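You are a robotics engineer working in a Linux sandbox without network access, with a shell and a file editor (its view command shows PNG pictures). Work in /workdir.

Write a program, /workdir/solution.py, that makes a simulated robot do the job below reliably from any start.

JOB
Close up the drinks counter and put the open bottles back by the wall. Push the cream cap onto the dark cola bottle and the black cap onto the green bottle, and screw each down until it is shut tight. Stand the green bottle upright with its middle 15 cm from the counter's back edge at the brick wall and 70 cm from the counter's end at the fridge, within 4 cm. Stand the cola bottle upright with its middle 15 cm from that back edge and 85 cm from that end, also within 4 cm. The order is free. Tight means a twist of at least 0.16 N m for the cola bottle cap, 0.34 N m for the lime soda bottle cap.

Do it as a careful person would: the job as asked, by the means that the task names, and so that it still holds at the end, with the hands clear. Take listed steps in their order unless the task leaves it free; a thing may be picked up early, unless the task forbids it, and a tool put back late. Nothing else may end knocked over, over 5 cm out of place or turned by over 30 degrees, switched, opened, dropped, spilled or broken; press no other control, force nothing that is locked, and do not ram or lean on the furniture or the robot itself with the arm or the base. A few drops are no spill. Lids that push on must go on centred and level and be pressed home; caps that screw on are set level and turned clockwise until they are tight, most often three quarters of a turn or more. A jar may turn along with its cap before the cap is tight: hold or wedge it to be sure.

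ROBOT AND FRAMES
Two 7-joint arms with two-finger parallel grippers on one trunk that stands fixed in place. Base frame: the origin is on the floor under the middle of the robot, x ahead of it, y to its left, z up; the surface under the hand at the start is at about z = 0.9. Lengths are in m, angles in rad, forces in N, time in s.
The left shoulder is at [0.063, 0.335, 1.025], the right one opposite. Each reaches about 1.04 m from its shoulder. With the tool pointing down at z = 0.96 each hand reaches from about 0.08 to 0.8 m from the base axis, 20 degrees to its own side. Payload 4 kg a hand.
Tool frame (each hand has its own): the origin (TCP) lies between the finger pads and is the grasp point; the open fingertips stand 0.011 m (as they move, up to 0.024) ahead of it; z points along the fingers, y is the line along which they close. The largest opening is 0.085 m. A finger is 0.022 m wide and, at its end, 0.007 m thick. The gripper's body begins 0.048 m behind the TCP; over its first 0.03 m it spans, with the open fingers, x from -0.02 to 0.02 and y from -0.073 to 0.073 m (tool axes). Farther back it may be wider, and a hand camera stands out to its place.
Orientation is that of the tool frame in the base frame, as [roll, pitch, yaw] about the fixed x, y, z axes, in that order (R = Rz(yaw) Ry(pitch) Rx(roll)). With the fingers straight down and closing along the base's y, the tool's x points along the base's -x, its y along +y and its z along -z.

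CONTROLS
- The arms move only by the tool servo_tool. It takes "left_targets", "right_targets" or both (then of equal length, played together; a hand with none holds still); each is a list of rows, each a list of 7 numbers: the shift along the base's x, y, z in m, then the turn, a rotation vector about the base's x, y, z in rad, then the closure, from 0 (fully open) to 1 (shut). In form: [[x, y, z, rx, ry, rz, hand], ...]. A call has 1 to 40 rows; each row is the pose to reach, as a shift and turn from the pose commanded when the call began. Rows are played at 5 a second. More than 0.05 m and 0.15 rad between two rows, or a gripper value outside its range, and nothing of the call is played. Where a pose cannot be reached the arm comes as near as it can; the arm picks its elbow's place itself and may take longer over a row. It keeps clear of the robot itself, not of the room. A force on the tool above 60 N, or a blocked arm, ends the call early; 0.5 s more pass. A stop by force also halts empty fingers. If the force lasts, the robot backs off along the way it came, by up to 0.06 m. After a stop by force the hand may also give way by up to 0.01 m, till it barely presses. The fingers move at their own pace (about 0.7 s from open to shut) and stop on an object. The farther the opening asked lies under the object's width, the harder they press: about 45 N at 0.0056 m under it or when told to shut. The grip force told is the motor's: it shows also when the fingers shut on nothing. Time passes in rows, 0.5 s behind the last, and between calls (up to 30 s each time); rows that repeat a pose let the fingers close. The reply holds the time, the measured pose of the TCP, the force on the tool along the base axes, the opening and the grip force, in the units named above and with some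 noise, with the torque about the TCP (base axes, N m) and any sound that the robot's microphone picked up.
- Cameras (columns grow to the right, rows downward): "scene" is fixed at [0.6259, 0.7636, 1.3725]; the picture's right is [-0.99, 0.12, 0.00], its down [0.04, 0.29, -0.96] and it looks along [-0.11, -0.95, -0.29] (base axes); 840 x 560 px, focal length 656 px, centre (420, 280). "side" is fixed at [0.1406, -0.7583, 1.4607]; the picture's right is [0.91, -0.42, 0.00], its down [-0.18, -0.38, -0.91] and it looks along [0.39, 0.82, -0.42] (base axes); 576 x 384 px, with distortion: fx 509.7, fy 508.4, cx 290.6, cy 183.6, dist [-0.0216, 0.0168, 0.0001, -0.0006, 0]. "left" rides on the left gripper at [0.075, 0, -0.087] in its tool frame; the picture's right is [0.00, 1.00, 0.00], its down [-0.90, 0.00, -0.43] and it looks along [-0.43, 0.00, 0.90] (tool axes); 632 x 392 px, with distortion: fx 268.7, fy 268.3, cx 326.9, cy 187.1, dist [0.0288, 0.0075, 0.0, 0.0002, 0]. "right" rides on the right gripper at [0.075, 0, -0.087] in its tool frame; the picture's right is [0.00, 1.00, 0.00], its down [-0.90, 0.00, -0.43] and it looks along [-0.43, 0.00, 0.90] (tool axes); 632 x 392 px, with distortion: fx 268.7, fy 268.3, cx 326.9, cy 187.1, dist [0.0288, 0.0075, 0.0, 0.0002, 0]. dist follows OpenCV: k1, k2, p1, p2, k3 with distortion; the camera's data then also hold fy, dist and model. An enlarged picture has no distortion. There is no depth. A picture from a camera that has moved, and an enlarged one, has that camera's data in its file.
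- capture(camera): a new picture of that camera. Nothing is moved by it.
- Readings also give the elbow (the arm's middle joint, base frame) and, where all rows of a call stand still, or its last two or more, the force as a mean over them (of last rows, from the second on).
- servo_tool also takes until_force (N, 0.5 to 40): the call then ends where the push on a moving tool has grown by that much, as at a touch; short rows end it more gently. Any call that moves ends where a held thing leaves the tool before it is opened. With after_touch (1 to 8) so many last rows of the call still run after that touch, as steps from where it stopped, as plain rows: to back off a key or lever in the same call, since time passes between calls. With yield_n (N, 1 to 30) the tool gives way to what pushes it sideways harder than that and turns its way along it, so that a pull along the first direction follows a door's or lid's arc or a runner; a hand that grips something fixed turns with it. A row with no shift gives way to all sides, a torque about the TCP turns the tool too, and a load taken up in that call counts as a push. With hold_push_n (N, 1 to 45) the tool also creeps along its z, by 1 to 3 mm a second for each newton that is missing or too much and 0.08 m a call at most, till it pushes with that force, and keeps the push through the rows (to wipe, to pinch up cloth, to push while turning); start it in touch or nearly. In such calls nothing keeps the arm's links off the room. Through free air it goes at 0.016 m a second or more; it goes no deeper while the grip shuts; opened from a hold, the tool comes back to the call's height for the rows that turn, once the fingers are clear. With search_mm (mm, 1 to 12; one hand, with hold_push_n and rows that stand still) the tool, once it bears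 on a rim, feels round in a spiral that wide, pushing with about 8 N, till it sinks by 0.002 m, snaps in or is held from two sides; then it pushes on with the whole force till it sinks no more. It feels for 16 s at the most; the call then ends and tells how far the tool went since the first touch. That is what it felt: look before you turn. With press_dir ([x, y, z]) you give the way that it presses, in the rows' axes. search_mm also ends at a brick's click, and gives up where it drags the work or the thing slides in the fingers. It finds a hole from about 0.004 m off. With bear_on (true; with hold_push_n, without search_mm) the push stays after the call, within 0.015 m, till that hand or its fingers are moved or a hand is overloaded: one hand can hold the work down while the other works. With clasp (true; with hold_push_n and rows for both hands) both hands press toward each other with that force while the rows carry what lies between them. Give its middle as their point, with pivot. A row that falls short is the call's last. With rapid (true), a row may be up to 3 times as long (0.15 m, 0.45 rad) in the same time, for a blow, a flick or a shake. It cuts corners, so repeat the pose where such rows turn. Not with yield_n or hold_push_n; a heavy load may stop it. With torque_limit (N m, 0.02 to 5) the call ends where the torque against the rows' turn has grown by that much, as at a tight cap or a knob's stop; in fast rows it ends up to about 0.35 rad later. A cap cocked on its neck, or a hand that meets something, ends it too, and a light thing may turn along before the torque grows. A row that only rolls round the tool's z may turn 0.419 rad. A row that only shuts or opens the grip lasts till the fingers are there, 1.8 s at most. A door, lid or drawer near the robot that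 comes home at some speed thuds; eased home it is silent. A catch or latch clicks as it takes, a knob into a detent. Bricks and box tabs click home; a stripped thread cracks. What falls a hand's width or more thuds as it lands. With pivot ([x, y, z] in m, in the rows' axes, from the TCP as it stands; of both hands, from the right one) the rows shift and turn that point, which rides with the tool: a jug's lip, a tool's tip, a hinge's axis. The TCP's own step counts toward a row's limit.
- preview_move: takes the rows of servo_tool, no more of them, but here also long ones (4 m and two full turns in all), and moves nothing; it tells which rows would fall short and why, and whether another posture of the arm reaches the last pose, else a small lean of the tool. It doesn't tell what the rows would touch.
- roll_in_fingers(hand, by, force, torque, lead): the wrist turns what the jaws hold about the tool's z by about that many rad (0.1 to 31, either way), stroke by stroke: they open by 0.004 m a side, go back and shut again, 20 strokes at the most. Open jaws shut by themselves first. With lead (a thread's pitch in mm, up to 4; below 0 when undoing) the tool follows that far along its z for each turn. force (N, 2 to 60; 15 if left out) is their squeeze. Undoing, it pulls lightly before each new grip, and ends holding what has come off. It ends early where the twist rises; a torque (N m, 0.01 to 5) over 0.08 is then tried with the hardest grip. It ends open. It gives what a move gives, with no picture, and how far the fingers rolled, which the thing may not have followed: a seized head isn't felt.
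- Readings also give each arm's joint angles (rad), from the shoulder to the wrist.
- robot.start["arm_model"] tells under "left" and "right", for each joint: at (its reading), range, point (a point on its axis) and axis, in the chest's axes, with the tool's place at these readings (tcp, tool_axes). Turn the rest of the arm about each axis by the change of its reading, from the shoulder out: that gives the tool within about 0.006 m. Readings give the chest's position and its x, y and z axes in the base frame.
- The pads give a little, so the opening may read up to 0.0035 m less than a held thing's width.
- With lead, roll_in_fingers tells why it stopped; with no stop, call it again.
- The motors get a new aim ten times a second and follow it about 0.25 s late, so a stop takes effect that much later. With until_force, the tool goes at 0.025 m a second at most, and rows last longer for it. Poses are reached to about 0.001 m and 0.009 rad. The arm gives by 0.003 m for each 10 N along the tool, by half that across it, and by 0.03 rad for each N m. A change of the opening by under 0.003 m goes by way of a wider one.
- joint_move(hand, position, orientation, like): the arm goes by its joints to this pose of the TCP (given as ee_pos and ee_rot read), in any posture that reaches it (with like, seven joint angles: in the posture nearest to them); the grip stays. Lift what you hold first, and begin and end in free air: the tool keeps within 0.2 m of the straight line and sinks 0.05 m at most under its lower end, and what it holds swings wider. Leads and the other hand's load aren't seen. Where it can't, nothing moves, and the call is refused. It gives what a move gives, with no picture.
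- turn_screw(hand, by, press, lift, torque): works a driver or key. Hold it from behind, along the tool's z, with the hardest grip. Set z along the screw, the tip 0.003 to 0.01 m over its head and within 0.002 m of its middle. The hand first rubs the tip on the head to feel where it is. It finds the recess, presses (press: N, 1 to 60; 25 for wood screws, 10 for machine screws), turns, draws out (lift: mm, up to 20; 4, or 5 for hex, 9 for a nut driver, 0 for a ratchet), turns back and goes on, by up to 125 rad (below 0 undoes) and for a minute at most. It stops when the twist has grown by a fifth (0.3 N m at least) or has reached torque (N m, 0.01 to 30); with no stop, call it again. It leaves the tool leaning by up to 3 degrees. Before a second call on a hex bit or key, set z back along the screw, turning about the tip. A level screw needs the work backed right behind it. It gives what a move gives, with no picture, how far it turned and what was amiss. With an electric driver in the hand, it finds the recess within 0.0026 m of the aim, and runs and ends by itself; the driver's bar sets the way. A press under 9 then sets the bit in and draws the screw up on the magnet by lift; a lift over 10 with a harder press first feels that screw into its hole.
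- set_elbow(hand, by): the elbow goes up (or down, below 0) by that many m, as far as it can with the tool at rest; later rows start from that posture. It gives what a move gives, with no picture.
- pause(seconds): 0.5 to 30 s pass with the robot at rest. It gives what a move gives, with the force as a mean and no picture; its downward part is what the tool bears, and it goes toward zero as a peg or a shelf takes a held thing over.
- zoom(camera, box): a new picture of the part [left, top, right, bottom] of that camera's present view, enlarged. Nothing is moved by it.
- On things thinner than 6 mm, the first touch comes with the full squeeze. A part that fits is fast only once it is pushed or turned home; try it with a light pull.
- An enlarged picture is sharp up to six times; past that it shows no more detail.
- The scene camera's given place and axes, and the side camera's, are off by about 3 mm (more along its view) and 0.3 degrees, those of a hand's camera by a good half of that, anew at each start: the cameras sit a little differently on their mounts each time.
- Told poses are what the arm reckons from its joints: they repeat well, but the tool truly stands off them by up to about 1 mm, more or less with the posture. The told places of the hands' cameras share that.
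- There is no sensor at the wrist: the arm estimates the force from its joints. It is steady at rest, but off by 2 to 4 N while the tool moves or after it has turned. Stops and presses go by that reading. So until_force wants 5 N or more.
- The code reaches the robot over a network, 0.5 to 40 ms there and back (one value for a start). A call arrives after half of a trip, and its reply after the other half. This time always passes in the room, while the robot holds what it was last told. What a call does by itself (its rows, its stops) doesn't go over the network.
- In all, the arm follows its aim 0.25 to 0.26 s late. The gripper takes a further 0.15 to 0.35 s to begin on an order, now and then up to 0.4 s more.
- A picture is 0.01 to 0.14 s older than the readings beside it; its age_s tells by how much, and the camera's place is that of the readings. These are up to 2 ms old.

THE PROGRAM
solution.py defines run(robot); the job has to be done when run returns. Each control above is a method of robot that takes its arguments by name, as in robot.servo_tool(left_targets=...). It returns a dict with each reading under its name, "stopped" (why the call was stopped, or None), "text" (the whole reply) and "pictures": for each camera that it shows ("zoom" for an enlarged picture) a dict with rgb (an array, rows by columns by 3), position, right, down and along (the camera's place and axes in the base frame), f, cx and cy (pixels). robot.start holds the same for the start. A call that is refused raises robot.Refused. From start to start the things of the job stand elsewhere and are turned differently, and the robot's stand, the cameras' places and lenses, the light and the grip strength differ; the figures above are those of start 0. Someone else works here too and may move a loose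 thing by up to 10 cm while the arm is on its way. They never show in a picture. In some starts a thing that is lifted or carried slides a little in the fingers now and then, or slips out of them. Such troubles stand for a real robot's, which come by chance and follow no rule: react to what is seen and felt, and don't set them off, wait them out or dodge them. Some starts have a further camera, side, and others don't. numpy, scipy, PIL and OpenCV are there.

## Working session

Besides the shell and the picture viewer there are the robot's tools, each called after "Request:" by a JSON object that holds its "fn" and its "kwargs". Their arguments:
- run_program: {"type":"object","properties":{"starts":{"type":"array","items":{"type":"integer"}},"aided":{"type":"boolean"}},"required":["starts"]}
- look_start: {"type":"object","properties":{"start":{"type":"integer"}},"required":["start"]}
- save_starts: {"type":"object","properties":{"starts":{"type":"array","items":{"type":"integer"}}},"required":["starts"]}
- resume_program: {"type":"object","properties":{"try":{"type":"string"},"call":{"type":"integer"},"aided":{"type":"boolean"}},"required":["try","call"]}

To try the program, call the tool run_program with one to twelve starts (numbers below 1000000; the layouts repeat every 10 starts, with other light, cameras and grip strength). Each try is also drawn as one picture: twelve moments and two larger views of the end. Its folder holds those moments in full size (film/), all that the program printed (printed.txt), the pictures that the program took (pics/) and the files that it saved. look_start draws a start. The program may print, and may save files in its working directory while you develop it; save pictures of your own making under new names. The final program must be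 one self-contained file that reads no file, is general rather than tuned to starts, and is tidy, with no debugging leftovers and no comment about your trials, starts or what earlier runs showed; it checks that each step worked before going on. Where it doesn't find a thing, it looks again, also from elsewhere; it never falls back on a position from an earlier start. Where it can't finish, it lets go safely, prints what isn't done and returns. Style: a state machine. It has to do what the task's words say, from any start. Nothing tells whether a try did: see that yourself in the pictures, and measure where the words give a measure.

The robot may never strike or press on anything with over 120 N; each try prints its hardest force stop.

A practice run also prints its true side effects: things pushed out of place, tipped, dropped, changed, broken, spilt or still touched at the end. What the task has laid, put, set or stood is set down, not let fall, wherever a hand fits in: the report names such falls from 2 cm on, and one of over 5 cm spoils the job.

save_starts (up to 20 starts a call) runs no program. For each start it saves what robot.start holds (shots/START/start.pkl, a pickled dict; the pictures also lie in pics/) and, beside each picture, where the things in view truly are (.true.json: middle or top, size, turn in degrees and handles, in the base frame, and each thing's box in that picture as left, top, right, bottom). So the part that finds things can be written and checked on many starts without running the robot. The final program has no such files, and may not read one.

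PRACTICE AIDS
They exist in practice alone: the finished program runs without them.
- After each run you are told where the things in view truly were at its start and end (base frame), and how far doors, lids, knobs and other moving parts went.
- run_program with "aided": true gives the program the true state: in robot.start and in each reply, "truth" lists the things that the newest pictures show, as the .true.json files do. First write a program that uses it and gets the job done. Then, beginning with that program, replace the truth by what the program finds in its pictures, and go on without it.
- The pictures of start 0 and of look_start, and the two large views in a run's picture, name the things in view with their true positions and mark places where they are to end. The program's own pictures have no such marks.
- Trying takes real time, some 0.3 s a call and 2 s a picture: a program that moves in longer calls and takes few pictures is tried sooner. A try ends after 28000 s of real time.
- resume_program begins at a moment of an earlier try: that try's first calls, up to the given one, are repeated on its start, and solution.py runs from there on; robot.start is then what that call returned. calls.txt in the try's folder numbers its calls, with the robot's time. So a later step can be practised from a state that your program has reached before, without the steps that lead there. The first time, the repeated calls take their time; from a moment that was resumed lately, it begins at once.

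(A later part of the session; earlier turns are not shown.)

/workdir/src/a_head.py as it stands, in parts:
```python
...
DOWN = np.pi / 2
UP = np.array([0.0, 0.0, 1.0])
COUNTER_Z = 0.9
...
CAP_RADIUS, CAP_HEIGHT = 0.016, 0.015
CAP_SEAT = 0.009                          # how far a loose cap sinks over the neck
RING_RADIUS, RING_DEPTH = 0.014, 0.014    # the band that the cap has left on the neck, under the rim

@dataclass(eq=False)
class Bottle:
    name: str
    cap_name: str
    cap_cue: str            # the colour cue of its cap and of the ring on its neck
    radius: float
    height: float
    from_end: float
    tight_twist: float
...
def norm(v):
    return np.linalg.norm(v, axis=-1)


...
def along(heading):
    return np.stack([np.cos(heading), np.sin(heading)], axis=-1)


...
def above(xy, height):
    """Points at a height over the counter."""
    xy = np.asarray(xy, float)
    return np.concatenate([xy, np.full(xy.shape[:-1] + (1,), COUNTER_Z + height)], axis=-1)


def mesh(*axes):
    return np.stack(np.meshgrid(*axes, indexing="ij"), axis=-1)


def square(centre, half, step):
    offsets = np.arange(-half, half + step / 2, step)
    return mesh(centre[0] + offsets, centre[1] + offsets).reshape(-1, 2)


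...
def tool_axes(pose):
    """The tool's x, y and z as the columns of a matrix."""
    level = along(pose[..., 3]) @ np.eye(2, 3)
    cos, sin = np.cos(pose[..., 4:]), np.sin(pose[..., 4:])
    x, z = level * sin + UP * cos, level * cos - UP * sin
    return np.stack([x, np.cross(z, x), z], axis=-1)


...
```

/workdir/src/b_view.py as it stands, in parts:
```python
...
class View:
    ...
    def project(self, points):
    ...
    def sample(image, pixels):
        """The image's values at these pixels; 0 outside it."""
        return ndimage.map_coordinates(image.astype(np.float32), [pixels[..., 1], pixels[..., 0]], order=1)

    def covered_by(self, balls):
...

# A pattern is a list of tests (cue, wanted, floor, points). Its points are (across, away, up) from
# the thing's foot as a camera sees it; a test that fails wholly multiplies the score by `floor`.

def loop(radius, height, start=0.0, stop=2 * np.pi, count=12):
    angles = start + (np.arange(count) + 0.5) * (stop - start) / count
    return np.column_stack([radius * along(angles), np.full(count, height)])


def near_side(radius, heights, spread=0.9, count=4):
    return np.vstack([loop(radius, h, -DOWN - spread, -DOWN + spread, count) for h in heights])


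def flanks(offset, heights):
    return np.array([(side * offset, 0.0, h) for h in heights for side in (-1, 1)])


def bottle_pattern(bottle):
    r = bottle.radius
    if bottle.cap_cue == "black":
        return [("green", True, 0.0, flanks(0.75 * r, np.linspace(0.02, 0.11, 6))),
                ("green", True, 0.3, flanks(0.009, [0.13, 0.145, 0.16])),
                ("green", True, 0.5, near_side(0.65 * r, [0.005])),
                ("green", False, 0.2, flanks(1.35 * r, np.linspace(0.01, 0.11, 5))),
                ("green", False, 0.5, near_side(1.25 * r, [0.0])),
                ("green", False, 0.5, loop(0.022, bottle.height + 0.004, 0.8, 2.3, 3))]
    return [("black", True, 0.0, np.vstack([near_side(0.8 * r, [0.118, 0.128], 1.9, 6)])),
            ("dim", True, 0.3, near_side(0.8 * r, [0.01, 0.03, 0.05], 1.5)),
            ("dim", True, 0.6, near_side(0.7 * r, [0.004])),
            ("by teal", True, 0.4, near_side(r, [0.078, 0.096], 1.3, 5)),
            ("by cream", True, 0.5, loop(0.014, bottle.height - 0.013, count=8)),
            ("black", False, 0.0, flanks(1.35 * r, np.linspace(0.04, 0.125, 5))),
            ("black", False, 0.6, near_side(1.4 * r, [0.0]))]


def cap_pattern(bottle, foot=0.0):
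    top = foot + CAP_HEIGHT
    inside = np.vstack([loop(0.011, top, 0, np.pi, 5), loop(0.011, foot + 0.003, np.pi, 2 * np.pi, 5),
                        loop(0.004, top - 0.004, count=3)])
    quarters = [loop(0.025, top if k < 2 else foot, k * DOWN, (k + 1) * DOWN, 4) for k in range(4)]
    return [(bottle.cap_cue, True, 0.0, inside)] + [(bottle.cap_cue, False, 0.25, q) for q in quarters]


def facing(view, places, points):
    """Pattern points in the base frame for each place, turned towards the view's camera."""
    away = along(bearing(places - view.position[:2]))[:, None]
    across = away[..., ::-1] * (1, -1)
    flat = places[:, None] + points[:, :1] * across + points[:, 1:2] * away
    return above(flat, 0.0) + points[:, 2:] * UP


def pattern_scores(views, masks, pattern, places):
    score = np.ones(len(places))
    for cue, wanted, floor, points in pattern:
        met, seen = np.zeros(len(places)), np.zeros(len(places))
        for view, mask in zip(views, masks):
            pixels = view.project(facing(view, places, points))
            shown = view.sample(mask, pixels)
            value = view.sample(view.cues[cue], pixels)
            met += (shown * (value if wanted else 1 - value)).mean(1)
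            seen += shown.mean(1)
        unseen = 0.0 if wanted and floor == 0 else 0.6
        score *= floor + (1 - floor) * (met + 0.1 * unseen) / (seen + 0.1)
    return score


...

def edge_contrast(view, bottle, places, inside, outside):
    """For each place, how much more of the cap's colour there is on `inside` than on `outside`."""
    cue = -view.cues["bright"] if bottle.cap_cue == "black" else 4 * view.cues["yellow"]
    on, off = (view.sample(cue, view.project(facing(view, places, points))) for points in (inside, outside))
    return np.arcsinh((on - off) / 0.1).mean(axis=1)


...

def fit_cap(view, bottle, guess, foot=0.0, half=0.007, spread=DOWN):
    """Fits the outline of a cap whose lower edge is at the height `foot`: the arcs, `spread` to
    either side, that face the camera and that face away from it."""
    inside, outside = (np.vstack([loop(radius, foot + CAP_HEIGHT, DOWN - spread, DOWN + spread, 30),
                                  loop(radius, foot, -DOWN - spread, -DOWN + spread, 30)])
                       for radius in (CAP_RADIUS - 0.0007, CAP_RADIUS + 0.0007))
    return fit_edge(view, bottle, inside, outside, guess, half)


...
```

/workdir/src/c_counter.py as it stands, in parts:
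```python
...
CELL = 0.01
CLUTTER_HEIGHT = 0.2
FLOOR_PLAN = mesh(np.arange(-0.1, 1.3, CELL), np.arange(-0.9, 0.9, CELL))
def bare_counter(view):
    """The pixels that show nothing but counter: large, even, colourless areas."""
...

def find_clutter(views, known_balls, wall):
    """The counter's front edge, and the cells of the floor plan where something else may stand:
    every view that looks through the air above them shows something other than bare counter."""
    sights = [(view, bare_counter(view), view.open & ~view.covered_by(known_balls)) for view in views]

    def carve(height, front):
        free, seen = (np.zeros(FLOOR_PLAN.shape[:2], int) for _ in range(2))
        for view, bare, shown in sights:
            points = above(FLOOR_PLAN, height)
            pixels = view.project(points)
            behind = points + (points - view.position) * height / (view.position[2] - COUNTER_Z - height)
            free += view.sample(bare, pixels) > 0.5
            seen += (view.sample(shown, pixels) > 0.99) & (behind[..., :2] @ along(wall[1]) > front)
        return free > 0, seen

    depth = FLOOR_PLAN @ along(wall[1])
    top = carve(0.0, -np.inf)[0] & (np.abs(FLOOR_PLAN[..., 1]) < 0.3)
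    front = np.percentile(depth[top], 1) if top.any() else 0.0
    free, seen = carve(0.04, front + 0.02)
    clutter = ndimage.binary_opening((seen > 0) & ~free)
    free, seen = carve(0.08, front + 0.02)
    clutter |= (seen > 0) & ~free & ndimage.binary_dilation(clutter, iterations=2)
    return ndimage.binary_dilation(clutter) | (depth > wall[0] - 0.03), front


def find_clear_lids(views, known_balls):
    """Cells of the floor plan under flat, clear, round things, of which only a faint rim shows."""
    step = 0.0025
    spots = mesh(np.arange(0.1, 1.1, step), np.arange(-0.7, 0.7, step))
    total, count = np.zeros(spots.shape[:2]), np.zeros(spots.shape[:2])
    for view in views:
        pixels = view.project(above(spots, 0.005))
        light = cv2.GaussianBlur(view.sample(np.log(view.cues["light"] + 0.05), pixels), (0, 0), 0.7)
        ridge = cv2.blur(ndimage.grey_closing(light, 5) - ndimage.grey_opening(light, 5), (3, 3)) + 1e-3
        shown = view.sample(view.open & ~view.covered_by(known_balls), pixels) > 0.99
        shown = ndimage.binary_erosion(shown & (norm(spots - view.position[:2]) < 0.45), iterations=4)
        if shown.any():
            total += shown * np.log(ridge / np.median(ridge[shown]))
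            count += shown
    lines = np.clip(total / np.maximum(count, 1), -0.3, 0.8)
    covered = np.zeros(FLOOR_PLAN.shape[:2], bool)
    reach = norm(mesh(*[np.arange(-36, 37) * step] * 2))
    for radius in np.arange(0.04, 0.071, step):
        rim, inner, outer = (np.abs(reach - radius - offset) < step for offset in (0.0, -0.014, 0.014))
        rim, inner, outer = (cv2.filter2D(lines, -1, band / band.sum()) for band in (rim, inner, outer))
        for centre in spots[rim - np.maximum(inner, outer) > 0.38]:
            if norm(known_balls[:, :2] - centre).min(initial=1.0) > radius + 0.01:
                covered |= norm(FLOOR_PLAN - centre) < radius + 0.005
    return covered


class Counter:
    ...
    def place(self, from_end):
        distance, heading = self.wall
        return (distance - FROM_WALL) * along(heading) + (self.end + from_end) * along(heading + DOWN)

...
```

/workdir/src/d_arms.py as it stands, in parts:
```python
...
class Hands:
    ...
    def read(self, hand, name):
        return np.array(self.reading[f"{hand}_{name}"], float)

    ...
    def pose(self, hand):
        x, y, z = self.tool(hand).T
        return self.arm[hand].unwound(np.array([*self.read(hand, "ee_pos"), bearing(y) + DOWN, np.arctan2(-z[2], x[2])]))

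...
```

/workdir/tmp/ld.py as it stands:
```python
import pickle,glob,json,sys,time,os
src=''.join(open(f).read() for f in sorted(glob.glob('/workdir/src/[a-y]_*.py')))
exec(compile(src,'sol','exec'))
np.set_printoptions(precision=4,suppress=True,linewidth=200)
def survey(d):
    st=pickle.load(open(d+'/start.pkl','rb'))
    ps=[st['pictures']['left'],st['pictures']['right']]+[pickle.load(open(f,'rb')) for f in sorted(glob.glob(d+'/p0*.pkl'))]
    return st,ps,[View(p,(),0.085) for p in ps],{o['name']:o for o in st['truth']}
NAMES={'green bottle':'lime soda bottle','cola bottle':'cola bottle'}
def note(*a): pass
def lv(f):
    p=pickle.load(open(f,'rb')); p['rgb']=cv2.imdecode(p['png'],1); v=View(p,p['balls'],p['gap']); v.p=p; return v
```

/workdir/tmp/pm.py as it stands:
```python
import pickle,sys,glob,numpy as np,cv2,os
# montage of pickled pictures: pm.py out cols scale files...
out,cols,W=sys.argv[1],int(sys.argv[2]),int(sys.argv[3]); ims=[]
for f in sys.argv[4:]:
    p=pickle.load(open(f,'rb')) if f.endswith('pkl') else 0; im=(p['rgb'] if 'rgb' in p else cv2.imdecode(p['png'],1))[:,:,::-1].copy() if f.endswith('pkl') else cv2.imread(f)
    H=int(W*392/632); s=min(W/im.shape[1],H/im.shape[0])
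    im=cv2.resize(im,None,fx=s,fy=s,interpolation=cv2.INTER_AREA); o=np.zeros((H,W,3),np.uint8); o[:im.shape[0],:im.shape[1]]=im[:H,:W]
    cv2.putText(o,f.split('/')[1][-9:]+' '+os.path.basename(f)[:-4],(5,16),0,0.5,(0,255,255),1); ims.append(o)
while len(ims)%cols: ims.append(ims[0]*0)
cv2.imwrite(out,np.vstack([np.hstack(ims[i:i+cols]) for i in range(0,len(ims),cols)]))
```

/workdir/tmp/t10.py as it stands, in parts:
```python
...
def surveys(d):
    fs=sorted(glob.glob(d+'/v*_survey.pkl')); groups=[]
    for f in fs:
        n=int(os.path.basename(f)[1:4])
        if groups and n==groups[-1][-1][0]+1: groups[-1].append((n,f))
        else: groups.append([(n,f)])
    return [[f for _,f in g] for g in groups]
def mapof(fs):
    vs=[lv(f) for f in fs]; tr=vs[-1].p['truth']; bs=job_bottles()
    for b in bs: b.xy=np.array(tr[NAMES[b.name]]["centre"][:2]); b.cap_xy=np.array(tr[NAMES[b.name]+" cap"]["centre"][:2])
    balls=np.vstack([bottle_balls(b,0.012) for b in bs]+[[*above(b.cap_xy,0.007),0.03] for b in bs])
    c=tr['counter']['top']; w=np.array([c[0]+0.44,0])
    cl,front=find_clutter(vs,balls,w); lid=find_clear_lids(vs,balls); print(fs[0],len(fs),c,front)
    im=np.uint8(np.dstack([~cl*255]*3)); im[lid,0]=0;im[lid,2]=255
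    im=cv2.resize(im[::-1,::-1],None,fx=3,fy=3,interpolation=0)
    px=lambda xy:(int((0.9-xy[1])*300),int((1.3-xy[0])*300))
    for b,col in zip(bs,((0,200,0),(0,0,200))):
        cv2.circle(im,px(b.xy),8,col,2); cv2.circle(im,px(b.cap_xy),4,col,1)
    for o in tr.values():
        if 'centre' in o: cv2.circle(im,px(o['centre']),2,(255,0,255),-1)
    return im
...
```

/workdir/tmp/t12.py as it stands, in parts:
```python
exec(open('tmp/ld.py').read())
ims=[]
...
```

View /workdir/tmp/a.png

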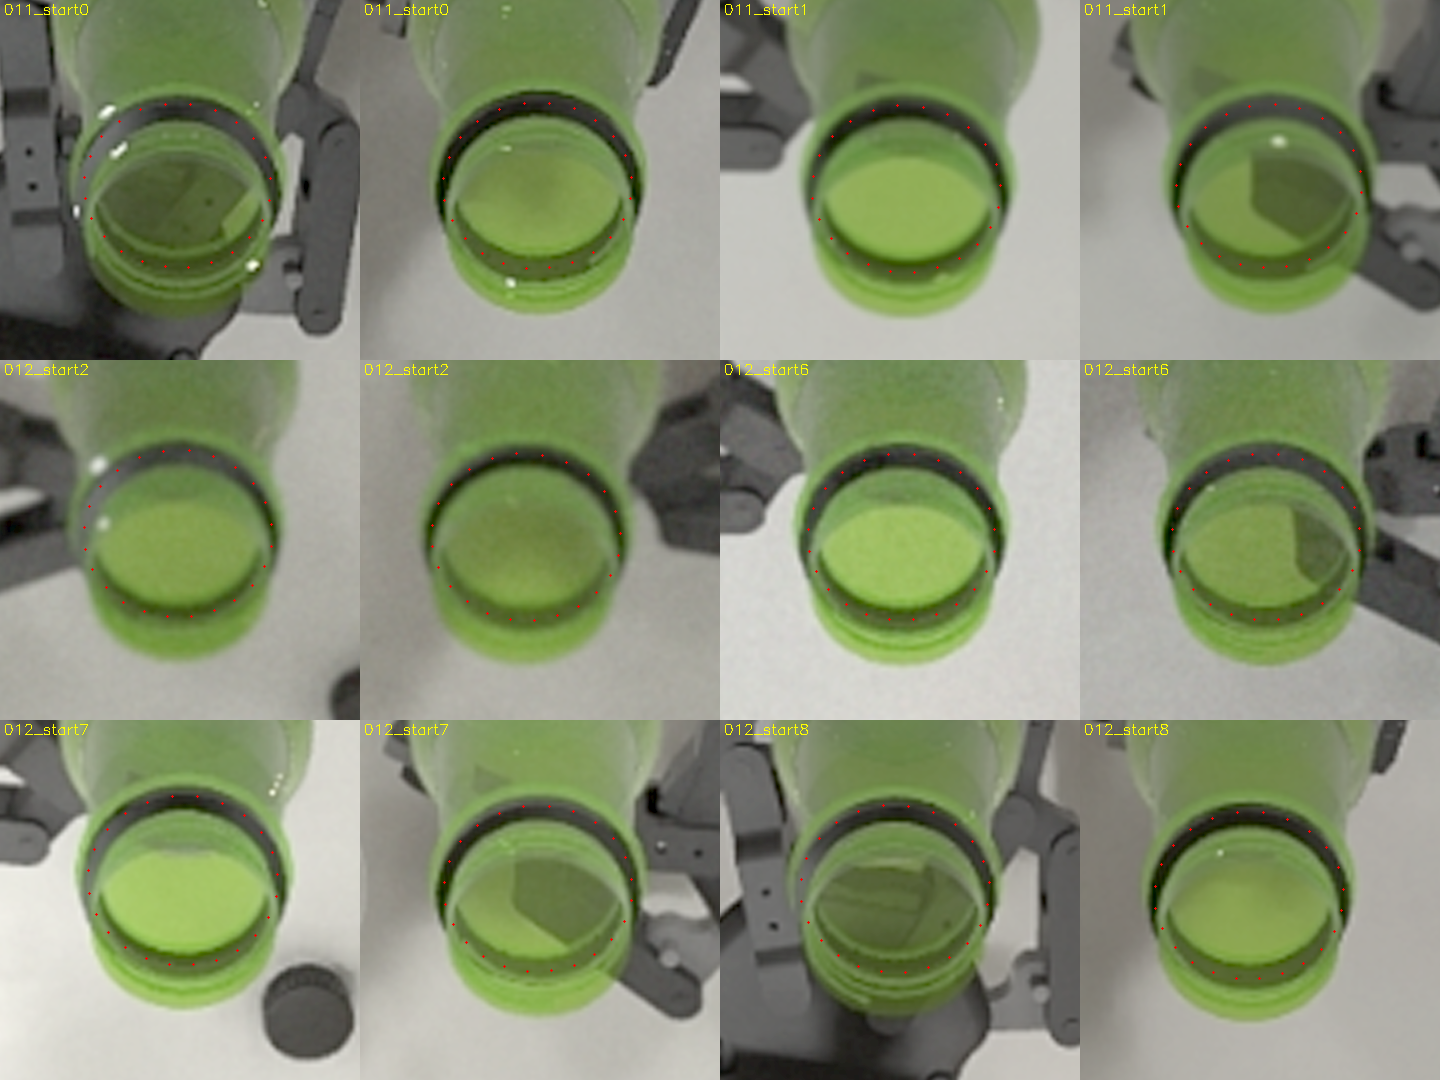

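```bash
cd /workdir; cat > tmp/t13.py <<'E'
exec(open('tmp/ld.py').read())
_fe=fit_edge
def fit_edge(view,bottle,inside,outside,guess,half):
    guess,_=_fe(view,bottle,inside,outside,guess,half)
    mid=np.array([0,0,inside[:,2].mean()]); r=[]
    for s in np.arange(0.92,1.1,0.01):
        r.append((*_fe(view,bottle,mid+(inside-mid)*s,mid+(outside-mid)*s,guess,0.0028),s))
    xy,c,s=max(r,key=lambda x:x[1]); return xy,s
exec(open('tmp/t12.py').read().split('\n',1)[1].replace('{c:.1f}','{c:.2f}'))
E
python3 tmp/t13.py
```

```text
011_start0 gree ( -1.1,  0.2|0.94) ( -1.0, -0.4|1.00) ( -1.0,  0.6|0.97) ( -0.7,  0.3|0.97)
011_start0 cola ( -1.6, -2.2|1.02) ( -2.6, -0.8|1.02) ( -2.3, -1.3|0.99) ( -2.3, -1.4|0.99)
011_start0 cola ( -2.3, -2.1|1.02) ( -1.6, -0.8|1.02) ( -2.6, -1.0|0.99) ( -2.7, -0.8|0.99)
011_start1 cola ( -1.5,  1.5|1.00) ( -1.5,  0.8|1.01) ( -1.5,  1.2|0.97) ( -1.3,  1.4|0.97)
011_start1 gree ( -1.6,  0.5|0.97) ( -1.4,  1.2|0.98) ( -1.8,  1.4|0.96) ( -1.7,  1.5|0.97)
011_start3 cola (  1.4,  1.0|1.03) (  0.7,  0.0|1.03) (  1.1,  0.7|0.99) (  1.3,  0.6|0.99)
011_start3 cola (  1.5,  1.0|1.02) (  0.6,  0.2|1.03) (  1.8,  0.3|0.99) (  1.9,  0.6|0.99)
011_start3 cola (  1.2,  1.0|1.03) (  0.2,  0.2|1.03) (  0.8,  0.1|0.99) (  1.2,  0.2|0.98)
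012_start2 gree (  0.8, -0.2|0.96) (  0.7, -2.4|0.98) (  0.8, -1.0|0.96) (  1.0, -0.7|0.96)
012_start3 cola (  0.1,  1.0|1.02) (  1.7,  0.1|1.02) (  1.2,  0.5|0.99) (  1.2,  0.5|0.99)
012_start4 cola (  1.5, -3.7|1.01) (  1.3, -0.8|1.01) (  1.2, -1.2|0.98) (  1.3, -1.2|0.97)
012_start5 cola (  1.1,  1.9|1.01) (  1.7,  1.4|1.01) (  2.2,  1.5|0.98) (  2.3,  1.5|0.97)
012_start6 gree (  0.4, -0.3|0.98) (  0.6,  0.4|0.97) (  0.7,  0.7|0.97) (  0.4,  0.8|0.97)
012_start6 cola ( -0.0, -1.3|1.02) (  0.1, -1.9|1.03) ( -0.2, -1.4|0.99) (  0.0, -1.4|0.99)
012_start7 gree (  3.1,  0.6|0.97) (  1.6, -0.5|0.96) (  2.0,  0.3|0.96) (  2.2,  0.6|0.95)
012_start8 gree (  1.9, -0.8|0.92) (  0.4, -2.2|0.97) (  1.8, -1.7|0.94) (  2.0, -1.8|0.94)
012_start9 cola (  1.4, -0.9|1.01) (  1.4, -0.8|1.01) (  1.7, -0.9|0.97) (  1.7, -1.1|0.97)
```

```bash
cd /workdir; grep -B22 -A1 "PRINT fetch_cap" runs/012_start1/log.txt | grep -v "^ *|" | cut -c1-170; python3 tmp/pm.py tmp/b.png 2 700 $(ls runs/012_start1/film/* | sed -n '6,7p'); ls runs/012_start1/film
```

```text
      T lime soda bottle [0.298, 0.264, 1.01] yaw 85.0 tilt 0
38 t=93.3 carry/stand_bottle/feel_down R [0.2959, 0.261, 0.97] F[-0.9, 0.6, 0.9] M[-0.33, 0.04, -0.06] gap 0.052 24.6N elz 1.3123 q3 -0.274
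      STOP stopped in row 16 (right hand): the force on the tool changed by as much as was asked; the commanded pose now lies on the row's line, as far along as the tool 
      T lime soda bottle [0.299, 0.265, 0.998] yaw 85.0 tilt 0
39 t=94.7 carry/stand_bottle/grip R [0.2959, 0.261, 0.97] F[-1.0, 0.6, 0.9] M[-0.26, 0.09, -0.05] gap 0.0616 0.1N elz 1.3123 q3 -0.274
      T lime soda bottle [0.298, 0.265, 0.998] yaw 85.0 tilt 0
40 t=95.8 carry/glide R [0.2959, 0.261, 0.97] F[-1.0, 0.7, 1.1] M[-0.28, 0.09, -0.06] gap 0.0616 0.0N elz 1.3123 q3 -0.274
41 t=97.7 carry/grip_bottle/grip R [0.2957, 0.2611, 0.9701] F[-1.2, 0.6, 0.8] M[-0.24, 0.06, -0.09] gap 0.052 24.4N elz 1.3132 q3 -0.274
42 t=99.2 sight_neck/grip L [0.4497, 0.2204, 1.2406] F[-2.2, -0.3, -0.1] M[-0.12, -0.42, 0.12] gap 0.0564 0.1N elz 1.438 q3 -0.068
43 t=101.4 sight_neck/glide L [0.2959, 0.2599, 1.1494] F[0.6, -1.1, 0.3] M[0.12, 0.07, 0.15] gap 0.0564 0.1N elz 1.44 q3 -0.073
44 t=102.5 sight_neck/glide L [0.2962, 0.2604, 1.1372] F[-1.0, 0.9, 1.3] M[-0.34, -0.19, 0.12] gap 0.0564 0.1N elz 1.44 q3 -0.079
45 t=None sight_neck/look
      view 16
      # ring green bottle [0.2978 0.2649] 1.9325 ERRmm [-0.2 -0.1]
46 t=108.0 sight_neck/glide L [0.2962, 0.2613, 1.1375] F[-0.7, -0.4, 0.1] M[-0.08, -0.16, 0.07] gap 0.0564 0.1N elz 1.439 q3 -0.37
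47 t=109.2 sight_neck/glide L [0.2965, 0.2612, 1.1374] F[-0.7, -0.8, 2.0] M[0.06, -0.11, 0.05] gap 0.0564 0.2N elz 1.439 q3 -0.396
48 t=None sight_neck/look
      view 17
      # ring green bottle [0.2998 0.2648] 1.9846 ERRmm [ 1.8 -0.2]
      # neck green bottle [0.2988 0.2649] [-0.0008  0.0006] ERRmm [ 0.8 -0.1]
      # cap grasp 1.707 -0.0008
      PRINT fetch_cap: there is no room to pick up the black cap
49 t=110.3 let_go/grip L [0.2966, 0.2612, 1.1374] F[-0.8, -0.7, 2.2] M[0.03, -0.13, 0.04] gap 0.0564 0.1N elz 1.439 q3 -0.396
00_0s.png
01_23s.png
02_31s.png
03_41s.png
04_64s.png
05_75s.png
06_83s.png
07_95s.png
08_108s.png
09_129s.png
10_139s.png
11_151s.png
```

View /workdir/tmp/b.png

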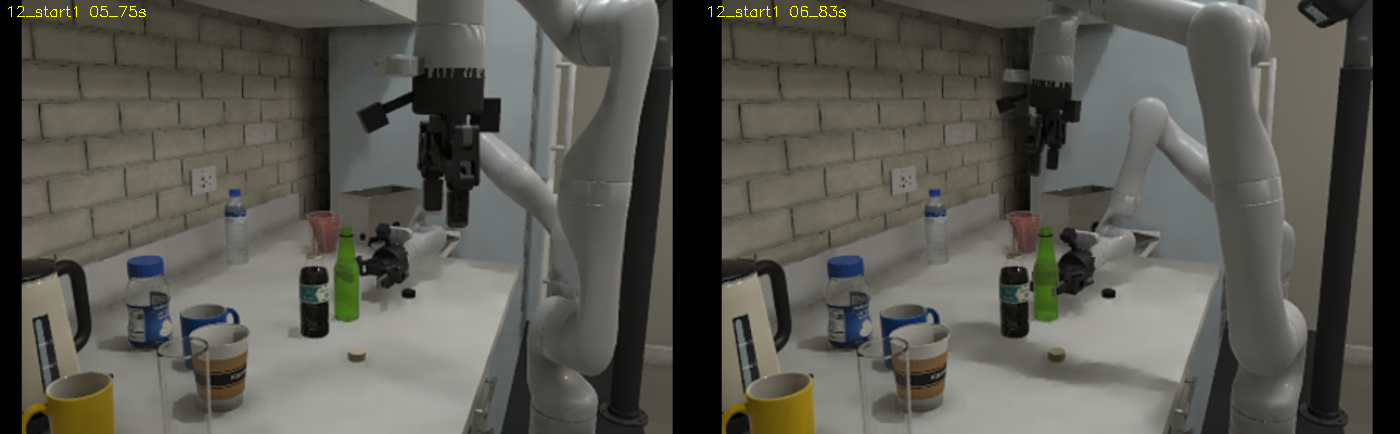

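```bash
cd /workdir; python3 - <<'E'
import re
def sub(f,a,b):
    s=open(f).read(); assert s.count(a)==1,(f,a,s.count(a)); open(f,'w').write(s.replace(a,b))
f='src/b_view.py'
sub(f,'''# A pattern is a list of tests (cue, wanted, floor, points). Its points are (across, away, up) from
# the thing's foot as a camera sees it; a test that fails wholly multiplies the score by `floor`.
''','''@dataclass
class Pattern:
    """How a round thing looks, as tests (cue, wanted, floor, points). The points are (across, away, up)
    from its foot as a camera sees it; a test that fails wholly multiplies the score by `floor`."""
    tests: list
    capped_at: float = None     # the height of a cap that hides what lies behind it

''')
s=open(f).read()
i=s.index('def bottle_pattern'); j=s.index('def facing')
s=s[:i]+'''def bottle_pattern(bottle):
    r = bottle.radius
    if bottle.cap_cue == "black":
        tests = [("green", True, 0.0, flanks(0.75 * r, np.linspace(0.02, 0.11, 6))),
                 ("green", True, 0.3, flanks(0.009, [0.13, 0.145, 0.16])),
                 ("green", True, 0.5, near_side(0.65 * r, [0.005])),
                 ("green", False, 0.2, flanks(1.35 * r, np.linspace(0.01, 0.11, 5))),
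                 ("green", False, 0.5, near_side(1.25 * r, [0.0])),
                 ("green", False, 0.5, loop(0.022, bottle.height + 0.004, 0.8, 2.3, 3))]
    else:
        tests = [("black", True, 0.0, near_side(0.8 * r, [0.118, 0.128], 1.9, 6)),
                 ("dim", True, 0.3, near_side(0.8 * r, [0.01, 0.03, 0.05], 1.5)),
                 ("dim", True, 0.6, near_side(0.7 * r, [0.004])),
                 ("by teal", True, 0.4, near_side(r, [0.078, 0.096], 1.3, 5)),
                 ("by cream", True, 0.5, loop(0.014, bottle.height - 0.013, count=8)),
                 ("black", False, 0.0, flanks(1.35 * r, np.linspace(0.04, 0.125, 5))),
                 ("black", False, 0.6, near_side(1.4 * r, [0.0]))]
    if not bottle.cap_on:
        return Pattern(tests)
    return Pattern(tests + [(bottle.cap_cue, True, 0.4, loop(0.013, bottle.top - 0.003))], bottle.top - 0.008)


def cap_pattern(bottle):
    inside = np.vstack([loop(0.011, CAP_HEIGHT, 0, np.pi, 5), loop(0.011, 0.003, np.pi, 2 * np.pi, 5),
                        loop(0.004, CAP_HEIGHT - 0.004, count=3)])
    quarters = [loop(0.025, CAP_HEIGHT * (k < 2), k * DOWN, (k + 1) * DOWN, 4) for k in range(4)]
    return Pattern([(bottle.cap_cue, True, 0.0, inside)] + [(bottle.cap_cue, False, 0.25, q) for q in quarters])


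'''+s[j:]
i=s.index('def pattern_scores'); j=s.index('def edge_contrast')
s=s[:i]+'''def past_cap(view, places, points, height):
    """Which of these points the camera sees past a cap at that height over each place."""
    depth = COUNTER_Z + height - points[..., 2:]
    crossing = points + (view.position - points) * depth / np.maximum(view.position[2] - points[..., 2:], 1e-3)
    return (depth[..., 0] < 0.012) | (norm(crossing[..., :2] - places[:, None]) > CAP_RADIUS + 0.001)


def pattern_scores(views, masks, pattern, places):
    score = np.ones(len(places))
    for cue, wanted, floor, offsets in pattern.tests:
        met, seen = np.zeros(len(places)), np.zeros(len(places))
        for view, mask in zip(views, masks):
            points = facing(view, places, offsets)
            pixels = view.project(points)
            shown = view.sample(mask, pixels)
            if pattern.capped_at:
                shown *= past_cap(view, places, points, pattern.capped_at)
            value = view.sample(view.cues[cue], pixels)
            met += (shown * (value if wanted else 1 - value)).mean(1)
            seen += shown.mean(1)
        unseen = 0.0 if wanted and floor == 0 else 0.6
        score *= floor + (1 - floor) * (met + 0.1 * unseen) / (seen + 0.1)
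    return score


def search(views, pattern, centre, half, hidden_by=()):
    """The place within `half` of `centre` where the views agree best with the pattern, and its score."""
    masks = [view.open & ~view.covered_by(hidden_by) for view in views]
    places = square(centre, half, 0.006)
    first = pattern_scores(views, masks, replace(pattern, tests=pattern.tests[:1]), places)
    places = places[first >= min(0.2, first.max())]
    best = places[pattern_scores(views, masks, pattern, places).argmax()]
    places = square(best, 0.012, 0.0015)
    scores = pattern_scores(views, masks, pattern, places)
    weights = np.maximum(scores - 0.9 * scores.max(), 0) + 1e-12
    return weights @ places / weights.sum(), scores.max()


'''+s[j:]
i=s.index('def fit_cap(')
s=s[:i]+'''def fit_outline(view, bottle, inside, outside, guess, half):
    """As fit_edge, allowing for a camera that shows things a little larger or smaller than it tells."""
    guess, _ = fit_edge(view, bottle, inside, outside, guess, half)
    middle = inside[:, 2].mean() * UP
    fits = [fit_edge(view, bottle, middle + (inside - middle) * size, middle + (outside - middle) * size, guess, 0.0028)
            for size in np.arange(0.92, 1.07, 0.01)]
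    return max(fits, key=lambda fit: fit[1])


def cap_outline(foot, spread=DOWN):
    """Points just inside and just outside the outline of a cap whose lower edge is at the height
    `foot`: the arcs, `spread` to either side, that face the camera and that face away from it."""
    return [np.vstack([loop(radius, foot + CAP_HEIGHT, DOWN - spread, DOWN + spread, 30),
                       loop(radius, foot, -DOWN - spread, -DOWN + spread, 30)])
            for radius in (CAP_RADIUS - 0.0007, CAP_RADIUS + 0.0007)]


def fit_cap(view, bottle, guess):
    """Fits the cap that lies on the counter."""
    return fit_outline(view, bottle, *cap_outline(0.0), guess, 0.007)


def fit_neck(view, bottle):
    """Fits the ring on the bottle's neck, or the cap where that is on."""
    if bottle.cap_on:
        return fit_outline(view, bottle, *cap_outline(bottle.height - CAP_SEAT - 0.002), bottle.xy, 0.016)
    inside, inner, outer = (loop(RING_RADIUS + offset, bottle.height - RING_DEPTH, count=48)
                            for offset in (0.0, -0.0035, 0.0035))
    return fit_outline(view, bottle, np.vstack([inside, inside]), np.vstack([inner, outer]), bottle.xy, 0.016)


def fit_held_cap(view, bottle, pose, foot):
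    """Where a held cap seems to be: its shift along the tool's x and y, and how much higher than `foot`."""
    rises = np.arange(-0.016, 0.0161, 0.001)
    fits = [fit_edge(view, bottle, *cap_outline(foot + rise, 1.2), pose[:2], 0.012) for rise in rises]
    best = int(np.argmax([contrast for _, contrast in fits]))
    return np.append((fits[best][0] - pose[:2]) @ tool_axes(pose)[:2, :2], rises[best])

'''
open(f,'w').write(s)

f='src/c_counter.py'
s=open(f).read()
i=s.index('def find_clutter'); j=s.index('def find_clear_lids')
s=s[:i]+'''def find_front(views, wall):
    """How far from the robot, towards the wall, the counter begins."""
    depths = np.arange(0.0, 0.5, CELL)
    grid = mesh(depths, np.arange(-0.3, 0.3, CELL))
    points = above(grid[..., :1] * along(wall[1]) + grid[..., 1:] * along(wall[1] + DOWN), 0.0)
    share = np.any([view.sample(bare_counter(view), view.project(points)) > 0.5 for view in views], axis=0).mean(1)
    return depths[np.argmax(share > 0.6 * share.max())]


def find_clutter(views, known_balls, wall, front):
    """The cells of the floor plan where something else may stand: every view that looks through the
    air above them shows something other than bare counter, or, higher up, something coloured."""
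    masks = [view.open & ~view.covered_by(known_balls) for view in views]
    bare = [bare_counter(view) for view in views]
    colourless = [cv2.dilate(view.cues["tint"], np.ones((5, 5), np.uint8)) < 0.22 for view in views]

    def filled(height, empty, least_views):
        points = above(FLOOR_PLAN, height)
        free, seen = (np.zeros(FLOOR_PLAN.shape[:2], int) for _ in range(2))
        for view, mask, nothing in zip(views, masks, empty):
            pixels = view.project(points)
            behind = points + (points - view.position) * height / (view.position[2] - COUNTER_Z - height)
            free += view.sample(nothing & view.open, pixels) > 0.5
            seen += (view.sample(mask, pixels) > 0.99) & (behind[..., :2] @ along(wall[1]) > front + 0.02)
        return (seen >= least_views) & (free == 0)

    clutter = ndimage.binary_opening(filled(0.04, bare, 1))
    clutter |= filled(0.08, bare, 1) & ndimage.binary_dilation(clutter, iterations=2)
    for height in np.arange(0.11, CLUTTER_HEIGHT, 0.015):
        clutter |= filled(height, colourless, 2)
    return ndimage.binary_dilation(clutter) | (FLOOR_PLAN @ along(wall[1]) > wall[0] - 0.03)


'''+s[j:]
open(f,'w').write(s)
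sub('tmp/t10.py','cl,front=find_clutter(vs,balls,w)','front=find_front(vs,w); cl=find_clutter(vs,balls,w,front)')
E
cat > tmp/t14.py <<'E'
__name__='x'
exec(open('tmp/t10.py').read())
maps=[]
for k in range(1,10):
    g=surveys(f'runs/012_start{k}')[0]; fs=[g[i] for i in (1,2,4,5,6,7)]
    maps.append(mapof(fs))
cv2.imwrite('tmp/a.png',np.vstack([np.hstack(maps[i:i+3]) for i in (0,3,6)]))
E
python3 tmp/t14.py
```

```text
runs/012_start1/v002_survey.pkl 6 [0.61, 0.138, 0.9] 0.2
runs/012_start2/v002_survey.pkl 6 [0.61, 0.087, 0.9] 0.2
runs/012_start3/v002_survey.pkl 6 [0.66, 0.137, 0.9] 0.25
runs/012_start4/v002_survey.pkl 6 [0.61, 0.087, 0.9] 0.2
runs/012_start5/v002_survey.pkl 6 [0.61, 0.137, 0.9] 0.2
runs/012_start6/v002_survey.pkl 6 [0.61, 0.237, 0.9] 0.2
runs/012_start7/v002_survey.pkl 6 [0.61, 0.138, 0.9] 0.2
runs/012_start8/v002_survey.pkl 6 [0.61, 0.087, 0.9] 0.2
runs/012_start9/v002_survey.pkl 6 [0.61, 0.187, 0.9] 0.2
```

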